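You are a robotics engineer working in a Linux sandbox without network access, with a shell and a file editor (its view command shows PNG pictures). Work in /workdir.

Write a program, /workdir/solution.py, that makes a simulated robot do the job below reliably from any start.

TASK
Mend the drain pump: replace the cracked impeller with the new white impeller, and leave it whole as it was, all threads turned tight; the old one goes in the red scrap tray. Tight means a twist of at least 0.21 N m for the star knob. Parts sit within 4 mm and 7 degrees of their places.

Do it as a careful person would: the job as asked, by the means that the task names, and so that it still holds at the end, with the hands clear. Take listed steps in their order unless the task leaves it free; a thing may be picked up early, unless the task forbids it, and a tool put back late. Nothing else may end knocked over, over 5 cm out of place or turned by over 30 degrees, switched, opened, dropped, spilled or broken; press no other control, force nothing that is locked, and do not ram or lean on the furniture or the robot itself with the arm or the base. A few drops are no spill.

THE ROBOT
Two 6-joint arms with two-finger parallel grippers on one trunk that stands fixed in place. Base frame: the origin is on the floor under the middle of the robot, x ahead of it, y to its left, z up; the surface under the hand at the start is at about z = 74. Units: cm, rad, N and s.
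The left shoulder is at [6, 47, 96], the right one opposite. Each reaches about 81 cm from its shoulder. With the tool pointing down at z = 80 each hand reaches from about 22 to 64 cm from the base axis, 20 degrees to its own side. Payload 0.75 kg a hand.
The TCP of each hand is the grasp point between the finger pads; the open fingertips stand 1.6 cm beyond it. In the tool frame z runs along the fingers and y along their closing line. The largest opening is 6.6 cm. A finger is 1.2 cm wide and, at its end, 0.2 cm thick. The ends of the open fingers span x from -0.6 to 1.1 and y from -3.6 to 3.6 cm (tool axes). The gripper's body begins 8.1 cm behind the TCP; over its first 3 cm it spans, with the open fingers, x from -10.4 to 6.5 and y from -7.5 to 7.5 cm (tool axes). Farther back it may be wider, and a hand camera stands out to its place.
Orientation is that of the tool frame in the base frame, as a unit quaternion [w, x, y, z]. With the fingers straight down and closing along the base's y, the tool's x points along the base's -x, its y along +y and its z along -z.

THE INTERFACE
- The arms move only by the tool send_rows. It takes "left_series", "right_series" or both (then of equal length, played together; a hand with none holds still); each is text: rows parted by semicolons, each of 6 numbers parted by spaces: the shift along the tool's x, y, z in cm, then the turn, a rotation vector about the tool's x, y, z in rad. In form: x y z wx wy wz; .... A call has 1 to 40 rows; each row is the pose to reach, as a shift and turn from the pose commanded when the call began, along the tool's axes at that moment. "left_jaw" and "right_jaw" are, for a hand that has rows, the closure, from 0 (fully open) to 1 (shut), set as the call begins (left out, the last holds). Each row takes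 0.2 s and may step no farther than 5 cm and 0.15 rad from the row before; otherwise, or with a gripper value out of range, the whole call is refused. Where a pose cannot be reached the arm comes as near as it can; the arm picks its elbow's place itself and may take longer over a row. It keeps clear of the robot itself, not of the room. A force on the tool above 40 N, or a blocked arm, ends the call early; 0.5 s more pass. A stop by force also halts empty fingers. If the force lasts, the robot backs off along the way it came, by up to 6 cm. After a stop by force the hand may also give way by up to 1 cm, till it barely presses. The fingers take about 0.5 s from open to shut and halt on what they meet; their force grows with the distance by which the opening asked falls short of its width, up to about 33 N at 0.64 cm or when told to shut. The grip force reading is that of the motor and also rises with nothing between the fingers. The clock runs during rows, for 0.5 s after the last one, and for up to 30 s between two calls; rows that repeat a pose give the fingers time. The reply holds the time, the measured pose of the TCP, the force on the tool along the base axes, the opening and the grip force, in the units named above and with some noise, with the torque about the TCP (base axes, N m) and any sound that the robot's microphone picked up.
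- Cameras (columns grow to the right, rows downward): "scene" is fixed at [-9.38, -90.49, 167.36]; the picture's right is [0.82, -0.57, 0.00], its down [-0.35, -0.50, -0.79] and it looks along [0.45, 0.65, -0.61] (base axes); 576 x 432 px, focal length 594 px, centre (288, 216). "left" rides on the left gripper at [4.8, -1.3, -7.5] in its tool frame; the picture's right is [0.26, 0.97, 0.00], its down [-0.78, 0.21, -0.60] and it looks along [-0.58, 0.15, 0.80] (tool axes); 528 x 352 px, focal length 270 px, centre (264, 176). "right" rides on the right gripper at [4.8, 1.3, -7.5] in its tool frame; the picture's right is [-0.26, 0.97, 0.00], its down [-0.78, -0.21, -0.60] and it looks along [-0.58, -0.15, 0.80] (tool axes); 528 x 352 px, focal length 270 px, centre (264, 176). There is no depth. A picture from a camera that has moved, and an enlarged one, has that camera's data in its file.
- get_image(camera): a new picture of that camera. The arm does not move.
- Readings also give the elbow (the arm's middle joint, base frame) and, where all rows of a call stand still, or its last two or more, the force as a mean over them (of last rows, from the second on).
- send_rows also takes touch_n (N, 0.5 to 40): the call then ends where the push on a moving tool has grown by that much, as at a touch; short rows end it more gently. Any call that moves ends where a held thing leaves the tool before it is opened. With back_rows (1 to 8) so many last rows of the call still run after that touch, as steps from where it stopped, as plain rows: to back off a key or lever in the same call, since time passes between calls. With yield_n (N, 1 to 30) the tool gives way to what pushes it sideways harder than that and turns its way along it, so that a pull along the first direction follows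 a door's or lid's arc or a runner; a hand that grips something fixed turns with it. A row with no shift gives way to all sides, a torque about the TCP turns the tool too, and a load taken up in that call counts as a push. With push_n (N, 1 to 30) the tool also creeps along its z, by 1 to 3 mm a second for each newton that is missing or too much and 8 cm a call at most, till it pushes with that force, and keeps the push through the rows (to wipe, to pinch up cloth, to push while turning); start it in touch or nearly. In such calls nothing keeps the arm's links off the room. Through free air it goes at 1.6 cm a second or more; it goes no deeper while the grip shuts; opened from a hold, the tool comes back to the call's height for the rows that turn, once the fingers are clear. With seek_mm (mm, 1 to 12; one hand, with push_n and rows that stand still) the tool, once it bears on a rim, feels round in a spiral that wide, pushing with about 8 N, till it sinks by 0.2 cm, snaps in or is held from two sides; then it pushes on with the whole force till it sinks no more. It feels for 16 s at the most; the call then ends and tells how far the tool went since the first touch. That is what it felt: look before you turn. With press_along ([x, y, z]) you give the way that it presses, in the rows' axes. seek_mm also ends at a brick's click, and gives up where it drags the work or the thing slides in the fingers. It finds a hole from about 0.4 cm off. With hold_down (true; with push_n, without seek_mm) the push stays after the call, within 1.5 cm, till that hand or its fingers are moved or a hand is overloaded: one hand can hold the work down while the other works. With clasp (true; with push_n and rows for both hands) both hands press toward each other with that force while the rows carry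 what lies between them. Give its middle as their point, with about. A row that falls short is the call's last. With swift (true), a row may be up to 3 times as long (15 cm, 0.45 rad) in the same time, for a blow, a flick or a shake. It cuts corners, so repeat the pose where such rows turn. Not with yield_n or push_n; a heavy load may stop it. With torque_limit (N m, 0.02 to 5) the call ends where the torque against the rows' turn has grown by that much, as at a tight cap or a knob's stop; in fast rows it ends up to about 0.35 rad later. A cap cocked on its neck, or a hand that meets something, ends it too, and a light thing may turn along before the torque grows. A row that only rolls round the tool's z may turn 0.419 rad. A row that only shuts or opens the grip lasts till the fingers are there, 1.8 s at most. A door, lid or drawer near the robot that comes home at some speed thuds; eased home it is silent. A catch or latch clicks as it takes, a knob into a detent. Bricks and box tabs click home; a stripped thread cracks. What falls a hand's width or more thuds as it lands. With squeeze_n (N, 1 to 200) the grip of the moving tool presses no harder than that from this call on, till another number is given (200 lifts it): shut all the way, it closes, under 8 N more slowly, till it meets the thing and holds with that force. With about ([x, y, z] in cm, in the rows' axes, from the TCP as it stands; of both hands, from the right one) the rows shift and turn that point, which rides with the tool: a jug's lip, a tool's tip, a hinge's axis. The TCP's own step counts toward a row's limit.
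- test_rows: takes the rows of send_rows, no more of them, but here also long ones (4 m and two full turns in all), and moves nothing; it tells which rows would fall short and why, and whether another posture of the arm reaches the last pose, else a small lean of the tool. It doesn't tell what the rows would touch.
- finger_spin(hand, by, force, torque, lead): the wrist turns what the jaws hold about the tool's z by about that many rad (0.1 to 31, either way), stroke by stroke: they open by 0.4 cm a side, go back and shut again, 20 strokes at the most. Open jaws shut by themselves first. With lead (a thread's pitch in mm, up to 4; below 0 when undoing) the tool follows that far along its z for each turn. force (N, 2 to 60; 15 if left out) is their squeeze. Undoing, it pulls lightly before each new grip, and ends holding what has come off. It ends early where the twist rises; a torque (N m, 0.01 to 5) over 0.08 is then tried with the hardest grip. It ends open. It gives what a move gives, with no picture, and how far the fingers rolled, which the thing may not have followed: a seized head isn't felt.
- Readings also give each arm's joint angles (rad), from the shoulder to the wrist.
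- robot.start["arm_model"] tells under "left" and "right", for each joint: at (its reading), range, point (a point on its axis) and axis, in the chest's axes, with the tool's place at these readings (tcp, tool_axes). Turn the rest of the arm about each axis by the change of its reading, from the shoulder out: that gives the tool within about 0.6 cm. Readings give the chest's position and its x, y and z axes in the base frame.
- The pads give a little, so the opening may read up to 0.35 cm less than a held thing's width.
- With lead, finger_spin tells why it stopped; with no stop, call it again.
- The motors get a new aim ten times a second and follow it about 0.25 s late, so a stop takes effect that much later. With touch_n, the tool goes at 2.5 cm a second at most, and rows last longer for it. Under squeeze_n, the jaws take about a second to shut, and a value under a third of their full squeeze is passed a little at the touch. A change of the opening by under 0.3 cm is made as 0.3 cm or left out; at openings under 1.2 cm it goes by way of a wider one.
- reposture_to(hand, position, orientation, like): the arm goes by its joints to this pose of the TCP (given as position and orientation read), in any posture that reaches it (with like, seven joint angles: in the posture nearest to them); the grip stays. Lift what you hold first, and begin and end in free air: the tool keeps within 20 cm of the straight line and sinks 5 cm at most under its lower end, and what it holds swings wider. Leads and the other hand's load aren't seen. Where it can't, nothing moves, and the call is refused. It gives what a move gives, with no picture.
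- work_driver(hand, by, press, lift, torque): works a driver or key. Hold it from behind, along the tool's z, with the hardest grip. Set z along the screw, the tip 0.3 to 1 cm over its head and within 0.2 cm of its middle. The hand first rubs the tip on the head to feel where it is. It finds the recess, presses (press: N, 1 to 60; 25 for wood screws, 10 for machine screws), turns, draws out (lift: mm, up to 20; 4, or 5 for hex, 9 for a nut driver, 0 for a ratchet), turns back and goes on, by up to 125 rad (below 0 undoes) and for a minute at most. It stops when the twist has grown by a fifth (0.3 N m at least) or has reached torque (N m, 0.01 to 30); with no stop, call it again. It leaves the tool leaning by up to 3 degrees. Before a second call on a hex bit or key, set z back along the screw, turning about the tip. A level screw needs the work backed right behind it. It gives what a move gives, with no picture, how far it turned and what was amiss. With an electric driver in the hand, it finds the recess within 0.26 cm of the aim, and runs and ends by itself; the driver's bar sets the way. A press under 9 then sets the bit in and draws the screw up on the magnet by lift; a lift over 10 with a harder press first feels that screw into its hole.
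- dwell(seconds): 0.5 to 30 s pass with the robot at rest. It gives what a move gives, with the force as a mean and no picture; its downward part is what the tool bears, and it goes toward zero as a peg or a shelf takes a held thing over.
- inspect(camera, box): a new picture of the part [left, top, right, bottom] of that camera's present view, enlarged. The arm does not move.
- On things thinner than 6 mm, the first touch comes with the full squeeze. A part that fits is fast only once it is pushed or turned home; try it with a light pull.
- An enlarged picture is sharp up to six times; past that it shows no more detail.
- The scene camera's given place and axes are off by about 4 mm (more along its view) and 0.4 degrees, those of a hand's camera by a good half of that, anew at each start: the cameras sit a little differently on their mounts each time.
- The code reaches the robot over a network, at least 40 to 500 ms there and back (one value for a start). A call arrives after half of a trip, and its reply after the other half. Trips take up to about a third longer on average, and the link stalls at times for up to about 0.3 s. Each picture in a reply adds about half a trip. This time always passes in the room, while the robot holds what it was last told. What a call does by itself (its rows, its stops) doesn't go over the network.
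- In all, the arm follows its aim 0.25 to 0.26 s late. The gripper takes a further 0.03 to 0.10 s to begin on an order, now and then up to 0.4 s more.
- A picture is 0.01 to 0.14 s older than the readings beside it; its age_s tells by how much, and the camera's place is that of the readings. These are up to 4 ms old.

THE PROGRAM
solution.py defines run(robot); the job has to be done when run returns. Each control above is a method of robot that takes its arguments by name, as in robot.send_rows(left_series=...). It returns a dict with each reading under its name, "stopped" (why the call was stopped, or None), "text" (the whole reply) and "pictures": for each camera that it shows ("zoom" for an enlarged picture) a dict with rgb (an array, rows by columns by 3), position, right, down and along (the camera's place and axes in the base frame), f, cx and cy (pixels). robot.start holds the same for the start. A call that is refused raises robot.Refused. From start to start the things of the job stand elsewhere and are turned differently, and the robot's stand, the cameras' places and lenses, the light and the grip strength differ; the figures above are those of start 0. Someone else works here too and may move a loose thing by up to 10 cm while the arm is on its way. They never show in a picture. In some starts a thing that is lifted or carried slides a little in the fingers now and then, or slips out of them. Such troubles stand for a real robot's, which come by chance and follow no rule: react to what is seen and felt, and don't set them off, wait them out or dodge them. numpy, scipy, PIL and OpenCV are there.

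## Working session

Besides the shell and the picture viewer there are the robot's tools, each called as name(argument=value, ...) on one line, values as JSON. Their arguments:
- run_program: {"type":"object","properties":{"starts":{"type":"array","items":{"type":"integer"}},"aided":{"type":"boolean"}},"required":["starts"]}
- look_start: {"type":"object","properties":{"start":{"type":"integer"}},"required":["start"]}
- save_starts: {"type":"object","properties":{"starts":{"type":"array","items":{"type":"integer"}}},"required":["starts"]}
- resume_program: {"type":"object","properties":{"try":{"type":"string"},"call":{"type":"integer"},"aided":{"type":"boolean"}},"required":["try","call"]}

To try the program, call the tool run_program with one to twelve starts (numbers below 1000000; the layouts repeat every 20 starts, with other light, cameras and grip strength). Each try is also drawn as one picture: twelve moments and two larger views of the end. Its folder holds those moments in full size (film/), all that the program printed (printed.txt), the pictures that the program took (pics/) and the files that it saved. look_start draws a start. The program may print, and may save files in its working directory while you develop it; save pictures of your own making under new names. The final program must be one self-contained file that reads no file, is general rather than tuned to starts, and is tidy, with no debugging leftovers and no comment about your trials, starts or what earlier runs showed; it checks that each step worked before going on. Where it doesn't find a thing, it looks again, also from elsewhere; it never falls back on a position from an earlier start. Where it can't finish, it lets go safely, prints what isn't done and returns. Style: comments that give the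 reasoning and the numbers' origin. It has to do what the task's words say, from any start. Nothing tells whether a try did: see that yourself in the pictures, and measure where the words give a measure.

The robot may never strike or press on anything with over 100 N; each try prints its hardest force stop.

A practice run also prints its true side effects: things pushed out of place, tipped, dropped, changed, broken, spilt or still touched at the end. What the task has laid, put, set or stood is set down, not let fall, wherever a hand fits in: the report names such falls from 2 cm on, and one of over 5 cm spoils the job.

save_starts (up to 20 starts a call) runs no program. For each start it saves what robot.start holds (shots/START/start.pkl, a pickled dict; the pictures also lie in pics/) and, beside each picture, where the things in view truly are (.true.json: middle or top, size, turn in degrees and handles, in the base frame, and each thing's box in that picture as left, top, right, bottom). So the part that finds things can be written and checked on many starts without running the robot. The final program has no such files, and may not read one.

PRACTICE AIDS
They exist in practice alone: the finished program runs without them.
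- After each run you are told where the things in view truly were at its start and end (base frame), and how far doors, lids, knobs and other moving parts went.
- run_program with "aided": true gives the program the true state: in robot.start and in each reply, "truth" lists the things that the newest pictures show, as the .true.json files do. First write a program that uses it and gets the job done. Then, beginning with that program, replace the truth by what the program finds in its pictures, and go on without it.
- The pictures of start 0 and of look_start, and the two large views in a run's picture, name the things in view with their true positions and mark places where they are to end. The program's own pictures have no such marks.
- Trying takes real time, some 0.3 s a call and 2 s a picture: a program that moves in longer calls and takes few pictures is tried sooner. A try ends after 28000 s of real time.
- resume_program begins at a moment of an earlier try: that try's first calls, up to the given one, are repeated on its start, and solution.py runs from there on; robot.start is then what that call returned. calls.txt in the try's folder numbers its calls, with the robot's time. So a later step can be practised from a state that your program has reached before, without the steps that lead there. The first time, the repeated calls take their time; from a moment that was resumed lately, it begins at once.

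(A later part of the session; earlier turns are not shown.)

```bash
cd /workdir && wc -l src/* && cat src/a_geom.py src/b_view.py
```

```text
  177 src/a_geom.py
  187 src/b_view.py
  111 src/c_parts.py
  317 src/d_hand.py
  725 src/e_job.py
 1517 total
from contextlib import suppress
from functools import partial

import cv2
import numpy as np
from scipy.spatial.transform import Rotation

# ---------------------------------------------------------------------------
# Poses: 4 x 4 matrices, lengths in cm.
# ---------------------------------------------------------------------------

UP = np.array([0.0, 0.0, 1.0])


def turn(vector):
    return cv2.Rodrigues(np.asarray(vector, float))[0]


def turn_vector(matrix):
    return Rotation.from_matrix(matrix[:3, :3]).as_rotvec()


def pose(place=(0, 0, 0), axes=None):
    result = np.eye(4)
    result[:3, 3] = place
    if axes is not None:
        result[:3, :3] = axes
    return result


def standing(place, yaw=0.0):
    return pose(place, turn([0, 0, yaw]))


def nudge(six):
    """The pose for a shift and a rotation vector."""
    return pose(six[:3], turn(six[3:]))


def as_six(matrix):
    return np.r_[matrix[:3, 3], turn_vector(matrix)]


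def inverse(matrix):
    return pose(-matrix[:3, :3].T @ matrix[:3, 3], matrix[:3, :3].T)


def carry(matrix, points):
    return np.asarray(points, float) @ matrix[:3, :3].T + matrix[:3, 3]


def shifted(matrix, shift):
    return pose(matrix[:3, 3] + shift, matrix[:3, :3])


def norm(vectors):
    return np.linalg.norm(vectors, axis=-1)


def unit(vectors):
    return vectors / (norm(vectors)[..., None] + 1e-12)


def yaw_of(matrix):
    return np.arctan2(matrix[1, 0] - matrix[0, 1], matrix[0, 0] + matrix[1, 1])


def tilt_of(matrix):
    return np.arccos(np.clip(matrix[2, 2], -1, 1))


def variance(spreads):
    return np.diag(np.square(spreads, dtype=float))


def wrap(angle, period=2 * np.pi):
    return (angle + period / 2) % period - period / 2


# ---------------------------------------------------------------------------
# Shapes: convex solids that hide what is behind them, and edges to look for.
# ---------------------------------------------------------------------------

def ring(radius, z, x=0.0, y=0.0, count=32):
    angles = np.arange(count) * 2 * np.pi / count
    return np.c_[x + radius * np.cos(angles), y + radius * np.sin(angles), np.full(count, z)]


def arc(radius, start, end, x=0.0, y=0.0, count=5):
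    angles = np.linspace(start, end, count)
    return np.c_[x + radius * np.cos(angles), y + radius * np.sin(angles)]


def loop(corners):
    return np.stack([corners, np.roll(corners, -1, 0)], 1)


def line(*corners):
    corners = np.array(corners, float)
    return np.stack([corners[:-1], corners[1:]], 1)


class Solid:
    """The body between two like outlines. `show` names the edges that a picture
    shows: l(ow outline), h(igh outline), s(ides; of a round body its two flanks)."""

    def __init__(self, low, high, show="lhs", round_=False):
        self.low, self.high = np.asarray(low, float), np.asarray(high, float)
        self.show, self.round = show, round_
        middle = (self.low.mean(0) + self.high.mean(0)) / 2
        along = np.roll(self.low + self.high, -1, 0) - self.low - self.high
        cap = np.cross(along[0], along[len(along) // 4 or 1])
        normals = unit(np.vstack([np.cross(along, self.high - self.low), cap, cap]))
        anchors = np.vstack([self.low, self.low[0], self.high[0]])
        normals *= np.sign(((anchors - middle) * normals).sum(1))[:, None]
        self.normals, self.offsets = normals, (normals * anchors).sum(1)
        self.middle, self.reach = middle, norm(np.vstack([self.low, self.high]) - middle).max()

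    def edges(self, eye):
        found = [loop(outline) for key, outline in (("l", self.low), ("h", self.high))
                 if key in self.show]
        if "s" in self.show:
            sides = np.stack([self.low, self.high], 1)
            if self.round:
                facing = self.normals[:-2] @ eye > self.offsets[:-2]
                sides = sides[facing != np.roll(facing, 1)]
            found.append(sides)
        return np.concatenate(found) if found else np.zeros((0, 2, 3))

    def hides(self, eye, points):
        """Which points lie in or behind it; it is shaved by 0.15 mm to spare its own edges."""
        rays = points - eye
        share = np.clip(rays @ (self.middle - eye) / (rays * rays).sum(1), 0, 1)
        near = np.flatnonzero(norm(eye + share[:, None] * rays - self.middle) < self.reach)
        slope = rays[near] @ self.normals.T
        cut = (self.offsets - 0.015 - self.normals @ eye) / np.where(slope == 0, 1e-12, slope)
        enter = np.where(slope < 0, cut, 0).max(1, initial=0)
        leave = np.where(slope >= 0, cut, 1).min(1, initial=1)
        hidden = np.zeros(len(points), bool)
        hidden[near] = enter < leave
        return hidden


def drum(radius, z0, z1, x=0.0, y=0.0, top_radius=None, show="lhs"):
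    return Solid(ring(radius, z0, x, y), ring(top_radius or radius, z1, x, y), show, True)


def block(x0, x1, y0, y1, z0, z1, show="lhs"):
    corners = np.array([[x0, y0], [x1, y0], [x1, y1], [x0, y1]])
    return Solid(np.c_[corners, [z0] * 4], np.c_[corners, [z1] * 4], show)


def placed(solid, matrix):
    return Solid(carry(matrix, solid.low), carry(matrix, solid.high), solid.show, solid.round)


class Shape:
    """Solids, and further edges (bores, ribs) that belong to none of them."""

    def __init__(self, solids, marks=()):
        self.solids, self.marks = list(solids), list(marks)

    def edges(self, eye):
        return np.concatenate([solid.edges(eye) for solid in self.solids] + self.marks)

    def hides(self, eye, points):
        hidden = np.zeros(len(points), bool)
        for solid in self.solids:
            hidden |= solid.hides(eye, points)
        return hidden

    def at(self, matrix):
        return Shape([placed(solid, matrix) for solid in self.solids],
                     [carry(matrix, mark) for mark in self.marks])

    def __add__(self, other):
        return Shape(self.solids + other.solids, self.marks + other.marks)


# ---------------------------------------------------------------------------
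# Pictures: fitting a shape's edges to the edges in a picture.
# ---------------------------------------------------------------------------

def lookup(image, spots):
    """Values between pixels; a pixel's middle lies at +0.5."""
    flat = (spots.reshape(-1, 2) - 0.5).astype(np.float32)
    count = len(flat)
    grid = np.resize(flat, (-(-count // 512) or 1, 512, 2))
    values = cv2.remap(image, grid, None, cv2.INTER_LINEAR, borderMode=cv2.BORDER_CONSTANT)
    return values.reshape((-1,) + image.shape[2:])[:count].reshape(spots.shape[:-1] + image.shape[2:])


def square(steps):
    """A level grid of points."""
    x, y = np.meshgrid(steps, steps)
    return np.c_[x.ravel(), y.ravel(), np.zeros(x.size)]


class View:
    """One picture. Things are placed in its camera's frame (x right, y down, z ahead)."""

    def __init__(self, picture):
        self.rgb = np.asarray(picture["rgb"], np.uint8)
        self.focal = float(picture["f"])
        self.centre = np.array([picture["cx"], picture["cy"]], float)
        self.size = np.array(self.rgb.shape[1::-1])
        axes = np.array([picture["right"], picture["down"], picture["along"]], float).T
        self.given = pose(picture["position"], Rotation.from_matrix(axes).as_matrix())
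        self.blocked = np.zeros(self.rgb.shape[:2], np.float32)
        # The square root of the brightness lifts the edges between dark parts.
        self.tone = np.sqrt(self.rgb.astype(np.float32) + 12) * 22
        self.fields = {}

    def project(self, points):
        return self.centre + self.focal * points[..., :2] / np.maximum(points[..., 2:], 0.3)

    def rays(self, spots):
        flat = (np.asarray(spots, float) - self.centre) / self.focal
        return np.concatenate([flat, np.ones(flat.shape[:-1] + (1,))], -1)

    def usable(self, spots):
        inside = ((spots > 3) & (spots < self.size - 3)).all(-1)
        return inside & (lookup(self.blocked, spots) < 0.1)

    def colours(self, points):
        """The colours at those of these points that the picture shows."""
        spots = self.project(points)
        return lookup(self.rgb, spots[self.usable(spots)]).astype(float).reshape(-1, 3)

    def edge_field(self, blur):
        """Per pixel, the cosine and sine of twice the edge's normal, times a strength that
        levels off at 1: a faint, true edge then counts nearly like a bright one."""
        if blur not in self.fields:
            soft = cv2.GaussianBlur(self.tone, (0, 0), 0.9)
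            gx, gy = cv2.Sobel(soft, -1, 1, 0) / 8, cv2.Sobel(soft, -1, 0, 1) / 8
            power = (gx * gx + gy * gy).mean(2)
            field = np.dstack([(gx * gx - gy * gy).mean(2), 2 * (gx * gy).mean(2)])
            field = field / (power + 16)[..., None] * (self.blocked < 0.1)[..., None]
            self.fields[blur] = cv2.GaussianBlur(field, (0, 0), blur) * np.float32(max(1, blur / 1.5))
        return self.fields[blur]

    def outline(self, shape, where, others=(), spacing=3.0, margin=0):
        """Points on the shape's visible edges, in its own frame, with the edges' directions.
        With a margin, also those behind the fingers or that many pixels outside the picture."""
        eye = inverse(where)[:3, 3]
        edges = shape.edges(eye)
        ends = carry(where, edges)
        lengths = norm(np.diff(self.project(ends), axis=1))[:, 0] * (ends[..., 2].min(1) > 1)
        bounds = np.r_[0, np.cumsum(np.minimum(lengths, 1500))]
        stations = np.arange(spacing / 2, bounds[-1], spacing)
        index = np.searchsorted(bounds, stations) - 1
        share = (stations - bounds[index]) / np.diff(bounds)[index]
        runs = edges[index, 1] - edges[index, 0]
        points = edges[index, 0] + share[:, None] * runs
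        spots = self.project(carry(where, points))
        keep = (np.abs(spots - self.centre) < self.size / 2 + margin).all(1) if margin else self.usable(spots)
        points, runs = points[keep], runs[keep]
        keep = ~shape.hides(eye, points)
        for other, other_where in others:
            back = inverse(other_where)
            keep &= ~other.hides(back[:3, 3], carry(back @ where, points))
        return points[keep], unit(runs[keep])

    def spots_and_normals(self, where, points, runs):
        spots = self.project(carry(where, points))
        along = unit(self.project(carry(where, points + 0.02 * runs)) - spots)
        return spots, along[..., ::-1] * [1, -1]

    def agreement(self, spots, normals, blur):
        """Per spot, how well an edge of the picture runs that way (-1 to 1)."""
        field = lookup(self.edge_field(blur), spots)
        nx, ny = normals[..., 0], normals[..., 1]
        return field[..., 0] * (nx * nx - ny * ny) + field[..., 1] * 2 * nx * ny

    def likeness(self, shape, where, others=()):
        """A quick score for one pose."""
        points, runs = self.outline(shape, where, others, spacing=6)
        return self.agreement(*self.spots_and_normals(where, points, runs), 2.0).sum() if len(points) else 0

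    def search(self, shape, camera, middle, radius, postures, others=(), count=4):
        """The likeliest few poses of a shape that lies level with `middle`, within `radius`
        of it, in one of `postures` (poses about that point). `camera` is in the base frame."""
        world, found = inverse(camera), []
        tiles = int(np.ceil(radius / 4))     # within one tile the outline hardly changes
        half = radius / tiles
        for tile in square(np.arange(1 - tiles, tiles, 2) * half) + middle:
            seen = carry(world, tile)
            if tiles > 1 and (np.abs(self.project(seen) - self.centre) > self.size * 0.7).any():
                continue
            step = 2.0 * max(seen[2], 10) / self.focal
            shifts = square(np.arange(-(half // step), half // step + 1) * step) @ world[:3, :3].T
            for posture in postures:
                where = world @ shifted(posture, tile)
                points, runs = self.outline(shape, where, others, spacing=4, margin=30)
                if len(points) < 15:
                    continue
                every = len(points) // 100 + 1
                points, runs = points[::every], runs[::every]
                spots = self.project(carry(where, points) + shifts[:, None])
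                scores = self.agreement(spots, self.spots_and_normals(where, points, runs)[1], 2.0).mean(1)
                found.append((scores.max(), shifted(where, shifts[scores.argmax()])))
        return [where for _, where in sorted(found, key=lambda entry: -entry[0])[:count]]

    def nearest_edges(self, spots, normals, width):
        """Per spot, the distance along its normal to the likeliest edge, and a weight."""
        steps = np.arange(-np.ceil(2 * width + 2), np.ceil(2 * width + 2) + 0.1, 0.5)
        across = spots[:, None] + steps[None, :, None] * normals[:, None]
        along = (normals[:, ::-1] * [1, -1])[:, None]
        profile = sum(lookup(self.tone, across + k * along) for k in (-1.5, -0.5, 0.5, 1.5)) / 4
        slope = np.zeros(profile.shape[:2])
        slope[:, 2:-2] = norm(profile[:, 4:] + profile[:, 3:-1] - profile[:, 1:-3] - profile[:, :-4]) / 5.2
        before, here, after = slope[:, 2:-4], slope[:, 3:-3], slope[:, 4:-2]
        strength = here ** 2 / (here ** 2 + 25) * ((here > before) & (here >= after))
        strength *= self.usable(across[:, 3:-3])
        # A sharpened picture has faint echoes beside each true edge.
        strength *= np.minimum(1, 2 * here / (cv2.dilate(here, np.ones((1, 11))) + 1e-6)) ** 2
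        best = np.argmax(strength * np.exp(-0.5 * (steps[3:-3] / width) ** 2), 1)
        pick = np.arange(len(spots)), best
        bend = np.minimum(before[pick] - 2 * here[pick] + after[pick], -1e-6)
        fine = np.clip(0.25 * (before[pick] - after[pick]) / bend, -0.25, 0.25)
        return steps[3:-3][best] + fine, strength[pick]

    def fit(self, shape, where, spread, others=(), widths=(4, 2.5, 1.5, 1, 1), prior=None):
        """Refines a shape's pose. `spread` is how far the pose may be off `prior` along and
        about the shape's own axes (six standard deviations, or their covariance)."""
        spread = np.asarray(spread, float)
        stiffness = np.diag(spread ** -2) if spread.ndim == 1 else np.linalg.inv(spread)
        prior = where if prior is None else prior
        for width in widths:
            points, runs = self.outline(shape, where, others)
            if len(points) < 8:
                return Fit(where, np.zeros((6, 6)), 0.0, 0)
            spots, normals = self.spots_and_normals(where, points, runs)
            distance, strength = self.nearest_edges(spots, normals, width)
            goals = spots + distance[:, None] * normals
            for _ in range(4):
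                seen = carry(where, points)
                miss = ((goals - self.project(seen)) * normals).sum(1)
                pull = np.c_[normals, -(normals * seen[:, :2]).sum(1) / seen[:, 2]]
                pull = (pull * self.focal / seen[:, 2:]) @ where[:3, :3]
                rows = np.c_[pull, np.cross(points, pull)]
                # Neighbouring points err alike, so each counts as good to 1.5 px only.
                weight = strength / (1 + (miss / (0.7 * width)) ** 2) ** 2 / 1.5 ** 2
                information = rows.T @ (rows * weight[:, None])
                off = as_six(inverse(prior) @ where)
                step = np.linalg.solve(information + stiffness, rows.T @ (weight * miss) - stiffness @ off)
                where = where @ nudge(step)
        hits = strength * (np.abs(miss) < 1.2)
        return Fit(where, information, hits.mean(), len(hits))


class Fit:
    """A pose in the camera's frame, how firmly the picture pins it, which share of the
    outline was found, and how many points the outline had."""

    def __init__(self, where, information, share, count):
        self.where, self.information, self.share, self.count = where, information, share, count

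    def merit(self):
        return self.share ** 2 * self.count

    def weight(self, spread):
        """The inverse of the sum of its own covariance and `spread`."""
        return np.linalg.solve(np.eye(6) + self.information @ spread, self.information)
```

```bash
cd /workdir && cat src/c_parts.py src/d_hand.py
```

```text
# ---------------------------------------------------------------------------
# The fingers and the parts. All sizes were measured in pictures.
# ---------------------------------------------------------------------------

def finger_edges(gap):
    """The outline of the two finger blades, in the tool frame."""
    marks = []
    for side in (-1, 1):
        y = gap / 2
        marks.append(line([1.585, side * (y + 1.753), -2.0], [0.842, side * (y + 0.243), 1.58]))
        marks.append(line([0.842, side * y, 1.58], [-0.115, side * y, 1.58],
                          [-1.755, side * (y + 0.449), -3.0]))
    return Shape([], marks)


def mask_fingers(view, tool_where, gap):
    """Blanks out each finger's blade and knuckle."""
    blade = [[0.84, 0, 1.58], [-0.115, 0, 1.58], [-2.5, 0.65, -5.0], [0.0, 5.0, -5.0],
             [2.2, 3.0, -5.0], [0.84, 0.24, 1.58]]
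    knuckle = [[2.6, 0.5, -4.6], [2.95, 2.4, -4.85], [2.9, 2.8, -5.6], [0.0, 5.0, -5.5],
               [-2.5, 0.65, -5.5], [2.6, 0.5, -5.8]]
    mask = np.zeros(view.blocked.shape, np.uint8)
    for side in (-1, 1):
        for piece in (blade, knuckle):
            corners = (np.array(piece) + [0, gap / 2, 0]) * [1, side, 1]
            spots = view.project(carry(tool_where, corners)) - 0.5
            cv2.fillConvexPoly(mask, cv2.convexHull(np.round(spots).astype(np.int32)), 1)
    margin = 2 * int(view.focal / 100 + 0.5) + 1
    view.blocked = cv2.dilate(mask, np.ones((margin, margin))).astype(np.float32)


# The pump's frame lies on the table under the shaft, x away from the outlet, y along the
# studs. Each loose part's frame lies in the middle of its underside.
STUD_Y, FLANGE_Z, EAR_Z = 5.7, 5.3, 5.95


def flange(z):
    """The flange's outline: a disc with two round-cornered arms for the studs."""
    half = np.vstack([arc(3.71, -1.285, 1.285, count=15), arc(0.7, 0, np.pi / 2, 0.33, 6.04),
                      arc(0.7, np.pi / 2, np.pi, -0.33, 6.04)])
    return loop(np.c_[np.vstack([half, -half]), np.full(2 * len(half), z)])


def star(z):
    """The knob's outline: six lobes, one of them on its x axis."""
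    angles = np.radians([0, 7, 13, 21, 30, 39, 47, 53])
    radii = np.tile([1.58, 1.56, 1.40, 1.25, 1.21, 1.25, 1.40, 1.56], 6)
    angles = (angles + np.arange(6)[:, None] * np.pi / 3).ravel()
    return loop(np.c_[radii * np.cos(angles), radii * np.sin(angles), np.full(48, z)])


def bar_edge(x):
    """One side of one of the guard's five bars."""
    y = np.sqrt(2.24 ** 2 - x ** 2)
    return line([x, -y, 2.9], [x, y, 2.9])


MOTOR = Shape([block(-5.78, 5.78, -7.48, 7.48, 0, 0.58, "h"),           # plate
               block(-2.17, 5.0, -3.23, 3.23, 0.6, 3.7, "ls"),          # core
               block(-4.55, -2.17, -2.1, 2.1, 0.9, 3.75, "h"),          # coil
               drum(3.71, 4.5, FLANGE_Z, show="s"), block(-0.9, 0.9, -6.5, 6.5, 4.5, FLANGE_Z, ""),
               drum(0.3, FLANGE_Z, 6.89, y=-STUD_Y, show="hs"),
               drum(0.3, FLANGE_Z, 6.89, y=STUD_Y, show="hs")],
              [flange(4.5), flange(FLANGE_Z), loop(ring(2.93, FLANGE_Z)), loop(ring(2.75, 5.8))])
HOUSING_SHAPE = Shape([drum(3.41, 0, 3.38), drum(3.41, 3.38, 3.9, top_radius=3.11, show="hs"),
                       drum(1.4, 3.9, 6.6), block(-0.98, 0.98, -6.7, 6.7, 0.05, 0.62),
                       placed(drum(1.0, 3.0, 6.22), pose([0, 0, 1.98], turn([0, -np.pi / 2, 0])))],
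                      [loop(ring(1.06, 6.6)), loop(ring(0.38, 0.62, y=-STUD_Y)),
                       loop(ring(0.38, 0.62, y=STUD_Y))])
KNOB_SHAPE = Shape([drum(0.88, 0, 1.8), drum(0.88, 1.8, 3.87, show="s"), drum(1.3, 3.89, 5.06, show="")],
                   [star(3.87), star(5.08)])
GUARD_SHAPE = Shape([drum(2.555, 0, 2.9)], [loop(ring(2.24, 2.9))]
                    + [bar_edge(0.8 * bar + side) for bar in range(-2, 3) for side in (-0.2, 0.2)])
IMPELLER_SHAPE = Shape([drum(1.905, 0, 0.3), drum(0.675, 0.3, 1.9)]
                       + [placed(block(0.675, 1.89, -0.145, 0.145, 0.3, 1.69),
                                 standing([0, 0, 0], vane * np.pi / 2)) for vane in range(4)])


class Part:
    """`period`: the turn after which it looks the same. `seat`: its place on the pump.
    `entry`: how far over the seat it meets the stud, shaft or ring that guides it, and
    `rest`: how far over the seat it then stays until it is pressed or turned.
    `grip`: the TCP's height over its underside. `width`: across the grip.
    `opening`: of the jaws on the way to it. `room`: what it and the fingers need on the table.
    `lies`: how else than upright it may lie."""

    def __init__(self, name, shape, period, seat, entry, rest, grip, width, opening, squeeze, room, lies=()):
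        self.name, self.shape, self.period, self.seat = name, shape, period, pose(seat)
        self.entry, self.rest, self.grip, self.width = entry, rest, grip, width
        self.opening, self.squeeze, self.room = opening, squeeze, room
        self.postures = [turned([np.eye(4)], period)] + [turned(each, 2 * np.pi) for each in lies]


def turned(poses, period):
    return [standing([0, 0, 0], yaw) @ each for each in poses
            for yaw in np.arange(0, period - 0.01, np.pi / 12)]


KNOB_LYING = [pose([-2.5, 0, 0.88], turn([0, 1.45, 0]))]
IMPELLER_LEANING = [pose([0, 0, 0.4], turn([0, 0.45, 0]) @ turn([0, 0, spin])) for spin in (0, 0.5, 1)]

PUMP = Part("pump", MOTOR, 2 * np.pi, (0, 0, 0), 0, 0, 11.2, 2.8, 4.6, 200, (6.3, 8))
KNOBS = [Part(name, KNOB_SHAPE, np.pi / 3, (0, y, EAR_Z), 1.05, 0.6, 5.15, 3.16, 4.2, 15, (4, 4), [KNOB_LYING])
         for name, y in (("first knob", -STUD_Y), ("second knob", STUD_Y))]
HOUSING = Part("housing", HOUSING_SHAPE, 2 * np.pi, (0, 0, FLANGE_Z), 1.7, 0, 5.9, 2.8, 4.6, 25, (7, 7.5))
GUARD = Part("lint guard", GUARD_SHAPE, np.pi, (0, 0, FLANGE_Z), 0.5, 0, 2.6, 5.1, 6.6, 12, (4.5, 5.5))
OLD, NEW = (Part(name, IMPELLER_SHAPE, np.pi / 2, (0, 0, 5.6), 1.4, 0.2, 2.05, 3.8, 5.0, 200, (4, 4),
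                 [IMPELLER_LEANING]) for name in ("cracked impeller", "white impeller"))
PARTS = (PUMP, *KNOBS, HOUSING, GUARD, OLD, NEW)


# ---------------------------------------------------------------------------
# A hand: where it truly is, and how to get it to a pose in spite of friction.
# ---------------------------------------------------------------------------

DOWN = np.diag([-1.0, 1.0, -1.0])       # fingers down, closing along the base's y
JOINTS = [0, 1, 3, 4, 5, 6]             # the third of the seven readings is always 0
OPEN = 6.6
# What is learnt from pictures, with its spread before the first: six joint offsets, a shift
# of the base, the camera's seat, and the part of the joint offsets that passes with a move
# (the readings come in steps of 0.0015 rad).
OFFSETS, SHIFT, SEAT, PASSING = slice(0, 6), slice(6, 9), slice(9, 15), slice(15, 21)
PASSING_SPREAD = 0.0009
FIRST_SPREAD = np.r_[0.03, 0.02, 0.02, 0.05, 0.05, 0.06, [0.6] * 3,
                     0.06, 0.04, 0.08, [0.004] * 3, [PASSING_SPREAD] * 6]
# A joint rests short of its command by its sag, plus or minus its friction (rad), and each
# new command misses by some jitter. These are first guesses; every move refines them.
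SAG = np.array([0.0, -0.017, -0.008, 0.0, 0.0, 0.0])
FRICTION = np.array([0.004, 0.011, 0.006, 0.001, 0.001, 0.004])
JITTER = np.array([0.0015, 0.002, 0.002, 0.002, 0.003, 0.003])
STIFFNESS = np.array([110, 235, 205, 53, 85, 25]) * 100.0   # N cm per rad, from the force readings
SEEN = 0.5      # a true fit finds 0.6 to 0.9 of an outline, a chance fit under 0.4


class Setback(Exception):
    """A step went wrong in a way that a fresh look and a new attempt may mend."""


class Hand:
    def __init__(self, robot, side):
        self.robot, self.side = robot, side
        model, chest = robot.start["arm_model"][side], robot.start["chest position"]
        self.zero = np.array(model["at"])[JOINTS]
        self.pivots = np.array(model["point"])[JOINTS] + chest
        self.axes = unit(np.array(model["axis"])[JOINTS])
        self.rest = pose(np.add(model["tcp"], chest),
                         Rotation.from_matrix(np.array(model["tool_axes"]).T).as_matrix())
        self.shoulder = self.pivots[1]
        self.errors, self.doubt = np.zeros(21), np.diag(FIRST_SPREAD ** 2)
        self.things = {}
        self.lag = np.c_[SAG, FRICTION]
        self.lag_doubt = np.array([np.diag([0.005, friction / 3]) ** 2 for friction in FRICTION])
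        self.joints, self.pushing, self.heard = self.zero, False, ""
        self.part = self.hold = None    # what it holds, and that thing's pose in the camera's frame
        self.read(robot.start)
        self.aim = self.forward(self.joints)
        # The camera sits a little off its given place; the fingers in its picture tell by how much.
        view, fingers = View(robot.start["pictures"][side]), finger_edges(self.gap)
        given = inverse(view.given) @ self.aim
        fits = [view.fit(fingers, shifted(given, shift), [0.2, 0.2, 0.3] + [0.003] * 3,
                         widths=(8, 5, 3, 2, 1, 1), prior=given) for shift in square([-0.2, 0, 0.2])]
        self.seat = max(fits, key=Fit.merit).where

    # -- kinematics

    def chain(self, joints):
        """The tool's pose for these joint angles, and its Jacobian in the base's axes."""
        moved, axes, pivots = np.eye(4), [], []
        for axis, pivot, angle in zip(self.axes, self.pivots, joints - self.zero):
            axes.append(moved[:3, :3] @ axis)
            pivots.append(carry(moved, pivot))
            rotation = turn(axis * angle)
            moved = moved @ pose(pivot - rotation @ pivot, rotation)
        tool = moved @ self.rest
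        return tool, np.c_[np.cross(axes, tool[:3, 3] - pivots), axes].T

    def forward(self, joints):
        return self.chain(joints)[0]

    def tool(self, errors=None):
        """Where the tool truly is, as far as the pictures have told."""
        errors = self.errors if errors is None else errors
        return shifted(self.forward(self.joints + errors[OFFSETS] + errors[PASSING]), errors[SHIFT])

    def tool_in_camera(self, errors=None):
        return self.seat @ nudge((self.errors if errors is None else errors)[SEAT])

    def camera(self, errors=None):
        return self.tool(errors) @ inverse(self.tool_in_camera(errors))

    def backward(self, goal):
        """The joint angles for a pose, elbow up."""
        joints = self.joints
        for _ in range(60):
            tool, jacobian = self.chain(joints)
            miss = np.r_[goal[:3, 3] - tool[:3, 3], turn_vector(goal[:3, :3] @ tool[:3, :3].T)]
            step = np.linalg.solve(jacobian, miss)
            joints = joints + step * min(1, 0.3 / (np.abs(step).max() + 1e-9))
            joints[2] = max(joints[2], 0.3)     # the elbow is straight at 0.2
            joints[4] = max(joints[4], 0.1)     # and the wrist at 0
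            if np.abs(step).max() < 1e-5:
                break
        return joints

    def joints_for(self, goal):
        """The readings at which the tool truly has this pose."""
        joints = self.backward(shifted(goal, -self.errors[SHIFT])) - self.errors[OFFSETS] - self.errors[PASSING]
        joints[5] = np.clip(wrap(joints[5]), -3.0, 3.0)
        return joints

    def bearing(self, place):
        return np.arctan2(*(place - self.shoulder)[1::-1])

    def lean_needed(self, place):
        """The least lean at which the tool reaches this place. The wrist is 20 cm behind the
        TCP; of the 60.6 cm to the wrist 58 are used, as the joints jitter near full stretch."""
        offset = place - self.shoulder - self.errors[SHIFT]
        leans = np.arange(0, 1.2, 0.005)
        stretch = np.hypot(norm(offset[:2]) - 20 * np.sin(leans), offset[2] + 20 * np.cos(leans))
        return leans[np.argmax(stretch <= max(58, stretch.min()))]

    def pointing(self, place, yaw=None, lean=0.0):
        """A tool pose with the fingers down, leaning away from the shoulder by `lean` or as
        much more as it takes. Without a yaw they close across the line to the shoulder."""
        place = np.asarray(place, float)
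        bearing = self.bearing(place)
        lean = max(lean, self.lean_needed(place))
        tip = turn(lean * np.array([np.sin(bearing), -np.cos(bearing), 0]))
        return pose(place, tip @ turn([0, 0, bearing if yaw is None else yaw]) @ DOWN)

    def facing(self, place, distance, twist=0.0, lean=0.0):
        """A tool pose that shows this place from that distance, above the fingers in the picture."""
        spot = carry(inverse(self.seat), [0, -0.3 * distance, distance])
        goal = self.pointing(place + distance * UP)
        for _ in range(4):
            goal = self.pointing(place - goal[:3, :3] @ spot, self.bearing(place) + twist, lean)
        return goal

    # -- readings and pictures

    def read(self, reply):
        joints = np.array(reply[self.side + "_joint angles"])[JOINTS]
        moved = np.abs(joints - self.joints)
        keep, fresh = np.ones(len(self.errors)), np.zeros(len(self.errors))
        keep[PASSING] = np.exp(-np.minimum(moved / 0.02, 2))
        fresh[PASSING] = (1 - keep[PASSING] ** 2) * PASSING_SPREAD ** 2
        fresh[OFFSETS] = 0.002 ** 2 * moved[:5].sum()       # the links bend with the posture
        self.errors = self.errors * keep
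        self.doubt = self.doubt * np.outer(keep, keep) + np.diag(fresh)
        self.joints, self.reply = joints, reply
        self.gap = reply[self.side + "_finger_gap"]
        self.force = np.array(reply[self.side + "_force"])
        self.twist = reply[self.side + "_moment"][2]
        self.heard += "".join(line for line in reply["text"].splitlines() if line.startswith("heard"))

    def look(self):
        view = View(self.robot.get_image(camera=self.side)["pictures"][self.side])
        mask_fingers(view, self.tool_in_camera(), self.gap)
        return view

    def note(self, name, where, spread):
        """Puts a thing into the filter, or puts it there anew, with six standard deviations."""
        if name in self.things:
            slot = self.things[name][1]
        else:
            slot = slice(len(self.errors), len(self.errors) + 6)
            self.errors, self.doubt = np.pad(self.errors, (0, 6)), np.pad(self.doubt, (0, 6))
        self.things[name] = where, slot
        self.errors[slot] = self.doubt[slot] = self.doubt[:, slot] = 0
        self.loosen(name, spread)

    def loosen(self, name, spread):
        """The thing may have moved by this much."""
        slot = self.things[name][1]
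        self.doubt[slot, slot] += np.diag(np.square(spread))

    def where(self, name, errors=None):
        start, slot = self.things[name]
        return start @ nudge((self.errors if errors is None else errors)[slot])

    def expect(self, name):
        """Where a thing should appear, how that hangs on the filter's errors, and how far off
        it may be. The shapes are right to about 0.2 mm and 0.1 degrees, so it is never less."""
        def seen(errors):
            return inverse(self.camera(errors)) @ self.where(name, errors)
        where, slopes = seen(self.errors), np.zeros((6, len(self.errors)))
        for index in np.r_[:21, self.things[name][1]]:
            errors = self.errors.copy()
            errors[index] += 1e-5
            slopes[:, index] = as_six(inverse(where) @ seen(errors)) / 1e-5
        return where, slopes, slopes @ self.doubt @ slopes.T + variance([0.02] * 3 + [0.002] * 3)

    def observe(self, view, name, shape, others=(), drift=0.6):
        """Finds a noted thing near where it should appear, and makes one Kalman step on it.
        It may have been shoved by about `drift` cm. Tells whether it was there."""
        where, _, spread = self.expect(name)
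        loose = spread + variance([drift, drift, 0, 0, 0, drift / 8])
        thing, swing = self.where(name), min(int(25 * np.sqrt(loose[5, 5]) - 1), 5)
        postures = [pose(axes=turn([0, 0, 0.1 * step]) @ thing[:3, :3]) for step in range(-swing, swing + 1)]
        radius = min(2 * np.sqrt(loose[0, 0] + loose[1, 1]), 4)
        starts = view.search(shape, self.camera(), thing[:3, 3], radius, postures, others, 2)
        fit = max((view.fit(shape, start, loose, others, prior=where) for start in starts + [where]),
                  key=Fit.merit)
        if fit.share < SEEN or fit.count < 40:
            return False
        off = as_six(inverse(where) @ fit.where)
        if off @ fit.weight(spread) @ off > 30:     # too far off for the arm to be the cause
            self.loosen(name, np.abs(off) * [1, 1, 0, 0, 0, 1])
        where, slopes, spread = self.expect(name)
        fit = view.fit(shape, fit.where, spread, others, (1.5, 1, 1), where)
        gain = self.doubt @ slopes.T
        self.errors = self.errors + gain @ np.linalg.solve(spread, as_six(inverse(where) @ fit.where))
        doubt = self.doubt - gain @ fit.weight(spread) @ gain.T
        self.doubt = (doubt + doubt.T) / 2      # or rounding errors build up
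        return True

    def load(self):
        """What it holds, as something that hides things in a picture."""
        return [] if self.part is None else [(self.part.shape, self.hold)]

    def held(self):
        return self.camera() @ self.hold

    def has_lost(self):
        return self.part is not None and self.gap < self.part.width - 1

    def bringing(self, where):
        """The tool pose at which the held thing has this pose."""
        return where @ inverse(self.hold) @ self.tool_in_camera()

    # -- moving

    def send(self, aims, jaw=None, **options):
        """Plays a list of commanded poses. Tells whether the torque limit ended them."""
        rows = np.round([as_six(inverse(self.aim) @ aim) for aim in aims], 5)
        options[self.side + "_series"] = ";".join(" ".join(f"{x:.5f}" for x in row) for row in rows)
        if jaw is not None:
            options[self.side + "_jaw"] = float(np.clip(1 - jaw / OPEN, 0, 1))
        self.read(self.robot.send_rows(**options))
        self.aim = self.aim @ nudge(rows[-1])
        stopped = self.reply["stopped"]
        if stopped:
            self.resync()
        if self.has_lost():
            raise Setback(f"the {self.part.name} slipped out of the fingers")
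        if stopped and not ("torque_limit" in options and "torque" in stopped):
            raise Setback(stopped)
        return bool(stopped)

    def resync(self):
        """Makes the commanded pose known again: only reposture_to takes an absolute one."""
        self.aim, self.pushing = self.forward(self.joints + self.lag_at(self.joints)[0]), False
        x, y, z, w = Rotation.from_matrix(self.aim[:3, :3]).as_quat().tolist()
        try:
            self.read(self.robot.reposture_to(hand=self.side, position=self.aim[:3, 3].tolist(),
                                              orientation=[w, x, y, z]))
        except self.robot.Refused:
            self.aim = self.forward(self.joints)

    def move(self, goal, jaw=None, speed=4.0, push=None):
        """One straight move, `speed` cm a row at most. Each joint's command leads it by its
        friction from the first row on, and drops back at the end so that it doesn't creep.
        With `push` (N, base axes) the move ends in touch, bearing on the work with that force."""
        start, end = self.joints, self.joints_for(goal)
        side = np.clip((end - start) / 0.003, -1, 1)
        sag, friction = self.lag_at(end)
        begin = self.backward(self.aim) if self.pushing else start + sag + side * friction
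        finish = end + sag + side * friction
        if push is not None:
            finish += push @ self.chain(end)[1][:3] / STIFFNESS
        free, self.pushing = push is None and not self.pushing, np.any(push)
        first, last = self.forward(begin), self.forward(finish)
        turning = max(norm(self.chain(begin + share * (finish - begin))[1][3:] @ (finish - begin))
                      for share in (0, 0.5, 1))
        count = int(1.5 * max(norm(last[:3, 3] - first[:3, 3]) / speed, turning / 0.13)) + 1
        aims = [first]
        for share in np.arange(1, count + 1) / count:
            share = share ** 2 * (3 - 2 * share)
            aims.append(pose(first[:3, 3] + share * (last[:3, 3] - first[:3, 3]),
                             self.forward(begin + share * (finish - begin))[:3, :3]))
        aims += [last] * 3 + [self.forward(finish - side * friction)]
        for index in range(0, len(aims), 40):
            self.send(aims[index:index + 40], jaw)
        swing = np.abs(end - start)[1:3].sum()
        self.lag_doubt[:, 0, 0] += (0.008 * swing * FRICTION / FRICTION.max()) ** 2 + 0.0005 ** 2
        if free:
            self.learn_lag(side, end - self.joints)

    def lag_at(self, joints):
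        """Sag and friction; the shoulder's grow with the reach, and are noted as at 44 cm."""
        reach = norm((carry(self.forward(joints), [0, 0, -12]) - self.shoulder)[:2])
        return self.lag.T * [1, reach / 44, 1, 1, 1, 1]

    def learn_lag(self, side, miss):
        """One Kalman step per joint on its sag and its friction."""
        for joint in range(6):
            slope, doubt = np.array([1, side[joint]]), self.lag_doubt[joint]
            # A joint that had no way to go tells little: it may rest anywhere in its friction.
            noise = JITTER[joint] ** 2 + ((1 - abs(side[joint])) * FRICTION[joint]) ** 2
            gain = doubt @ slope / (slope @ doubt @ slope + noise)
            self.lag[joint] += gain * np.clip(miss[joint], -0.02, 0.02)
            self.lag_doubt[joint] = doubt - np.outer(gain, slope @ doubt) + np.diag([0, FRICTION[joint] / 15]) ** 2

    def settle(self, goal, within=0.1, tries=4, **options):
        """Moves until the tool is within so many cm (and a tenth as many rad) of the goal."""
        for _ in range(tries):
            self.move(goal, **options)
            miss = as_six(inverse(self.tool()) @ goal)
            if norm(miss[:3]) < within and norm(miss[3:]) < within / 10:
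                return

    def roll(self, angle, jaw=None, wait=0, step=0.4, **options):
        """Gives the jaws `wait` rows, then rolls the tool about its own axis."""
        count = int(np.ceil(abs(angle) / step))
        rolled = [self.aim @ standing([0, 0, 0], angle * (row + 1) / count) for row in range(count)]
        return self.send([self.aim] * wait + rolled + rolled[-1:] * 2, jaw, **options)

    def shut(self, part, squeeze=None):
        """Grips a part. The pads give, so the opening reads up to 0.35 cm under its width."""
        self.send([self.aim] * 6, 0, squeeze_n=squeeze or part.squeeze)
        if not -0.45 < self.gap - part.width < 0.2:
            raise Setback(f"the fingers stand {self.gap} cm apart at the {part.name}")

    def open(self, opening):
        self.part = None
        self.send([self.aim] * 4, opening)
```

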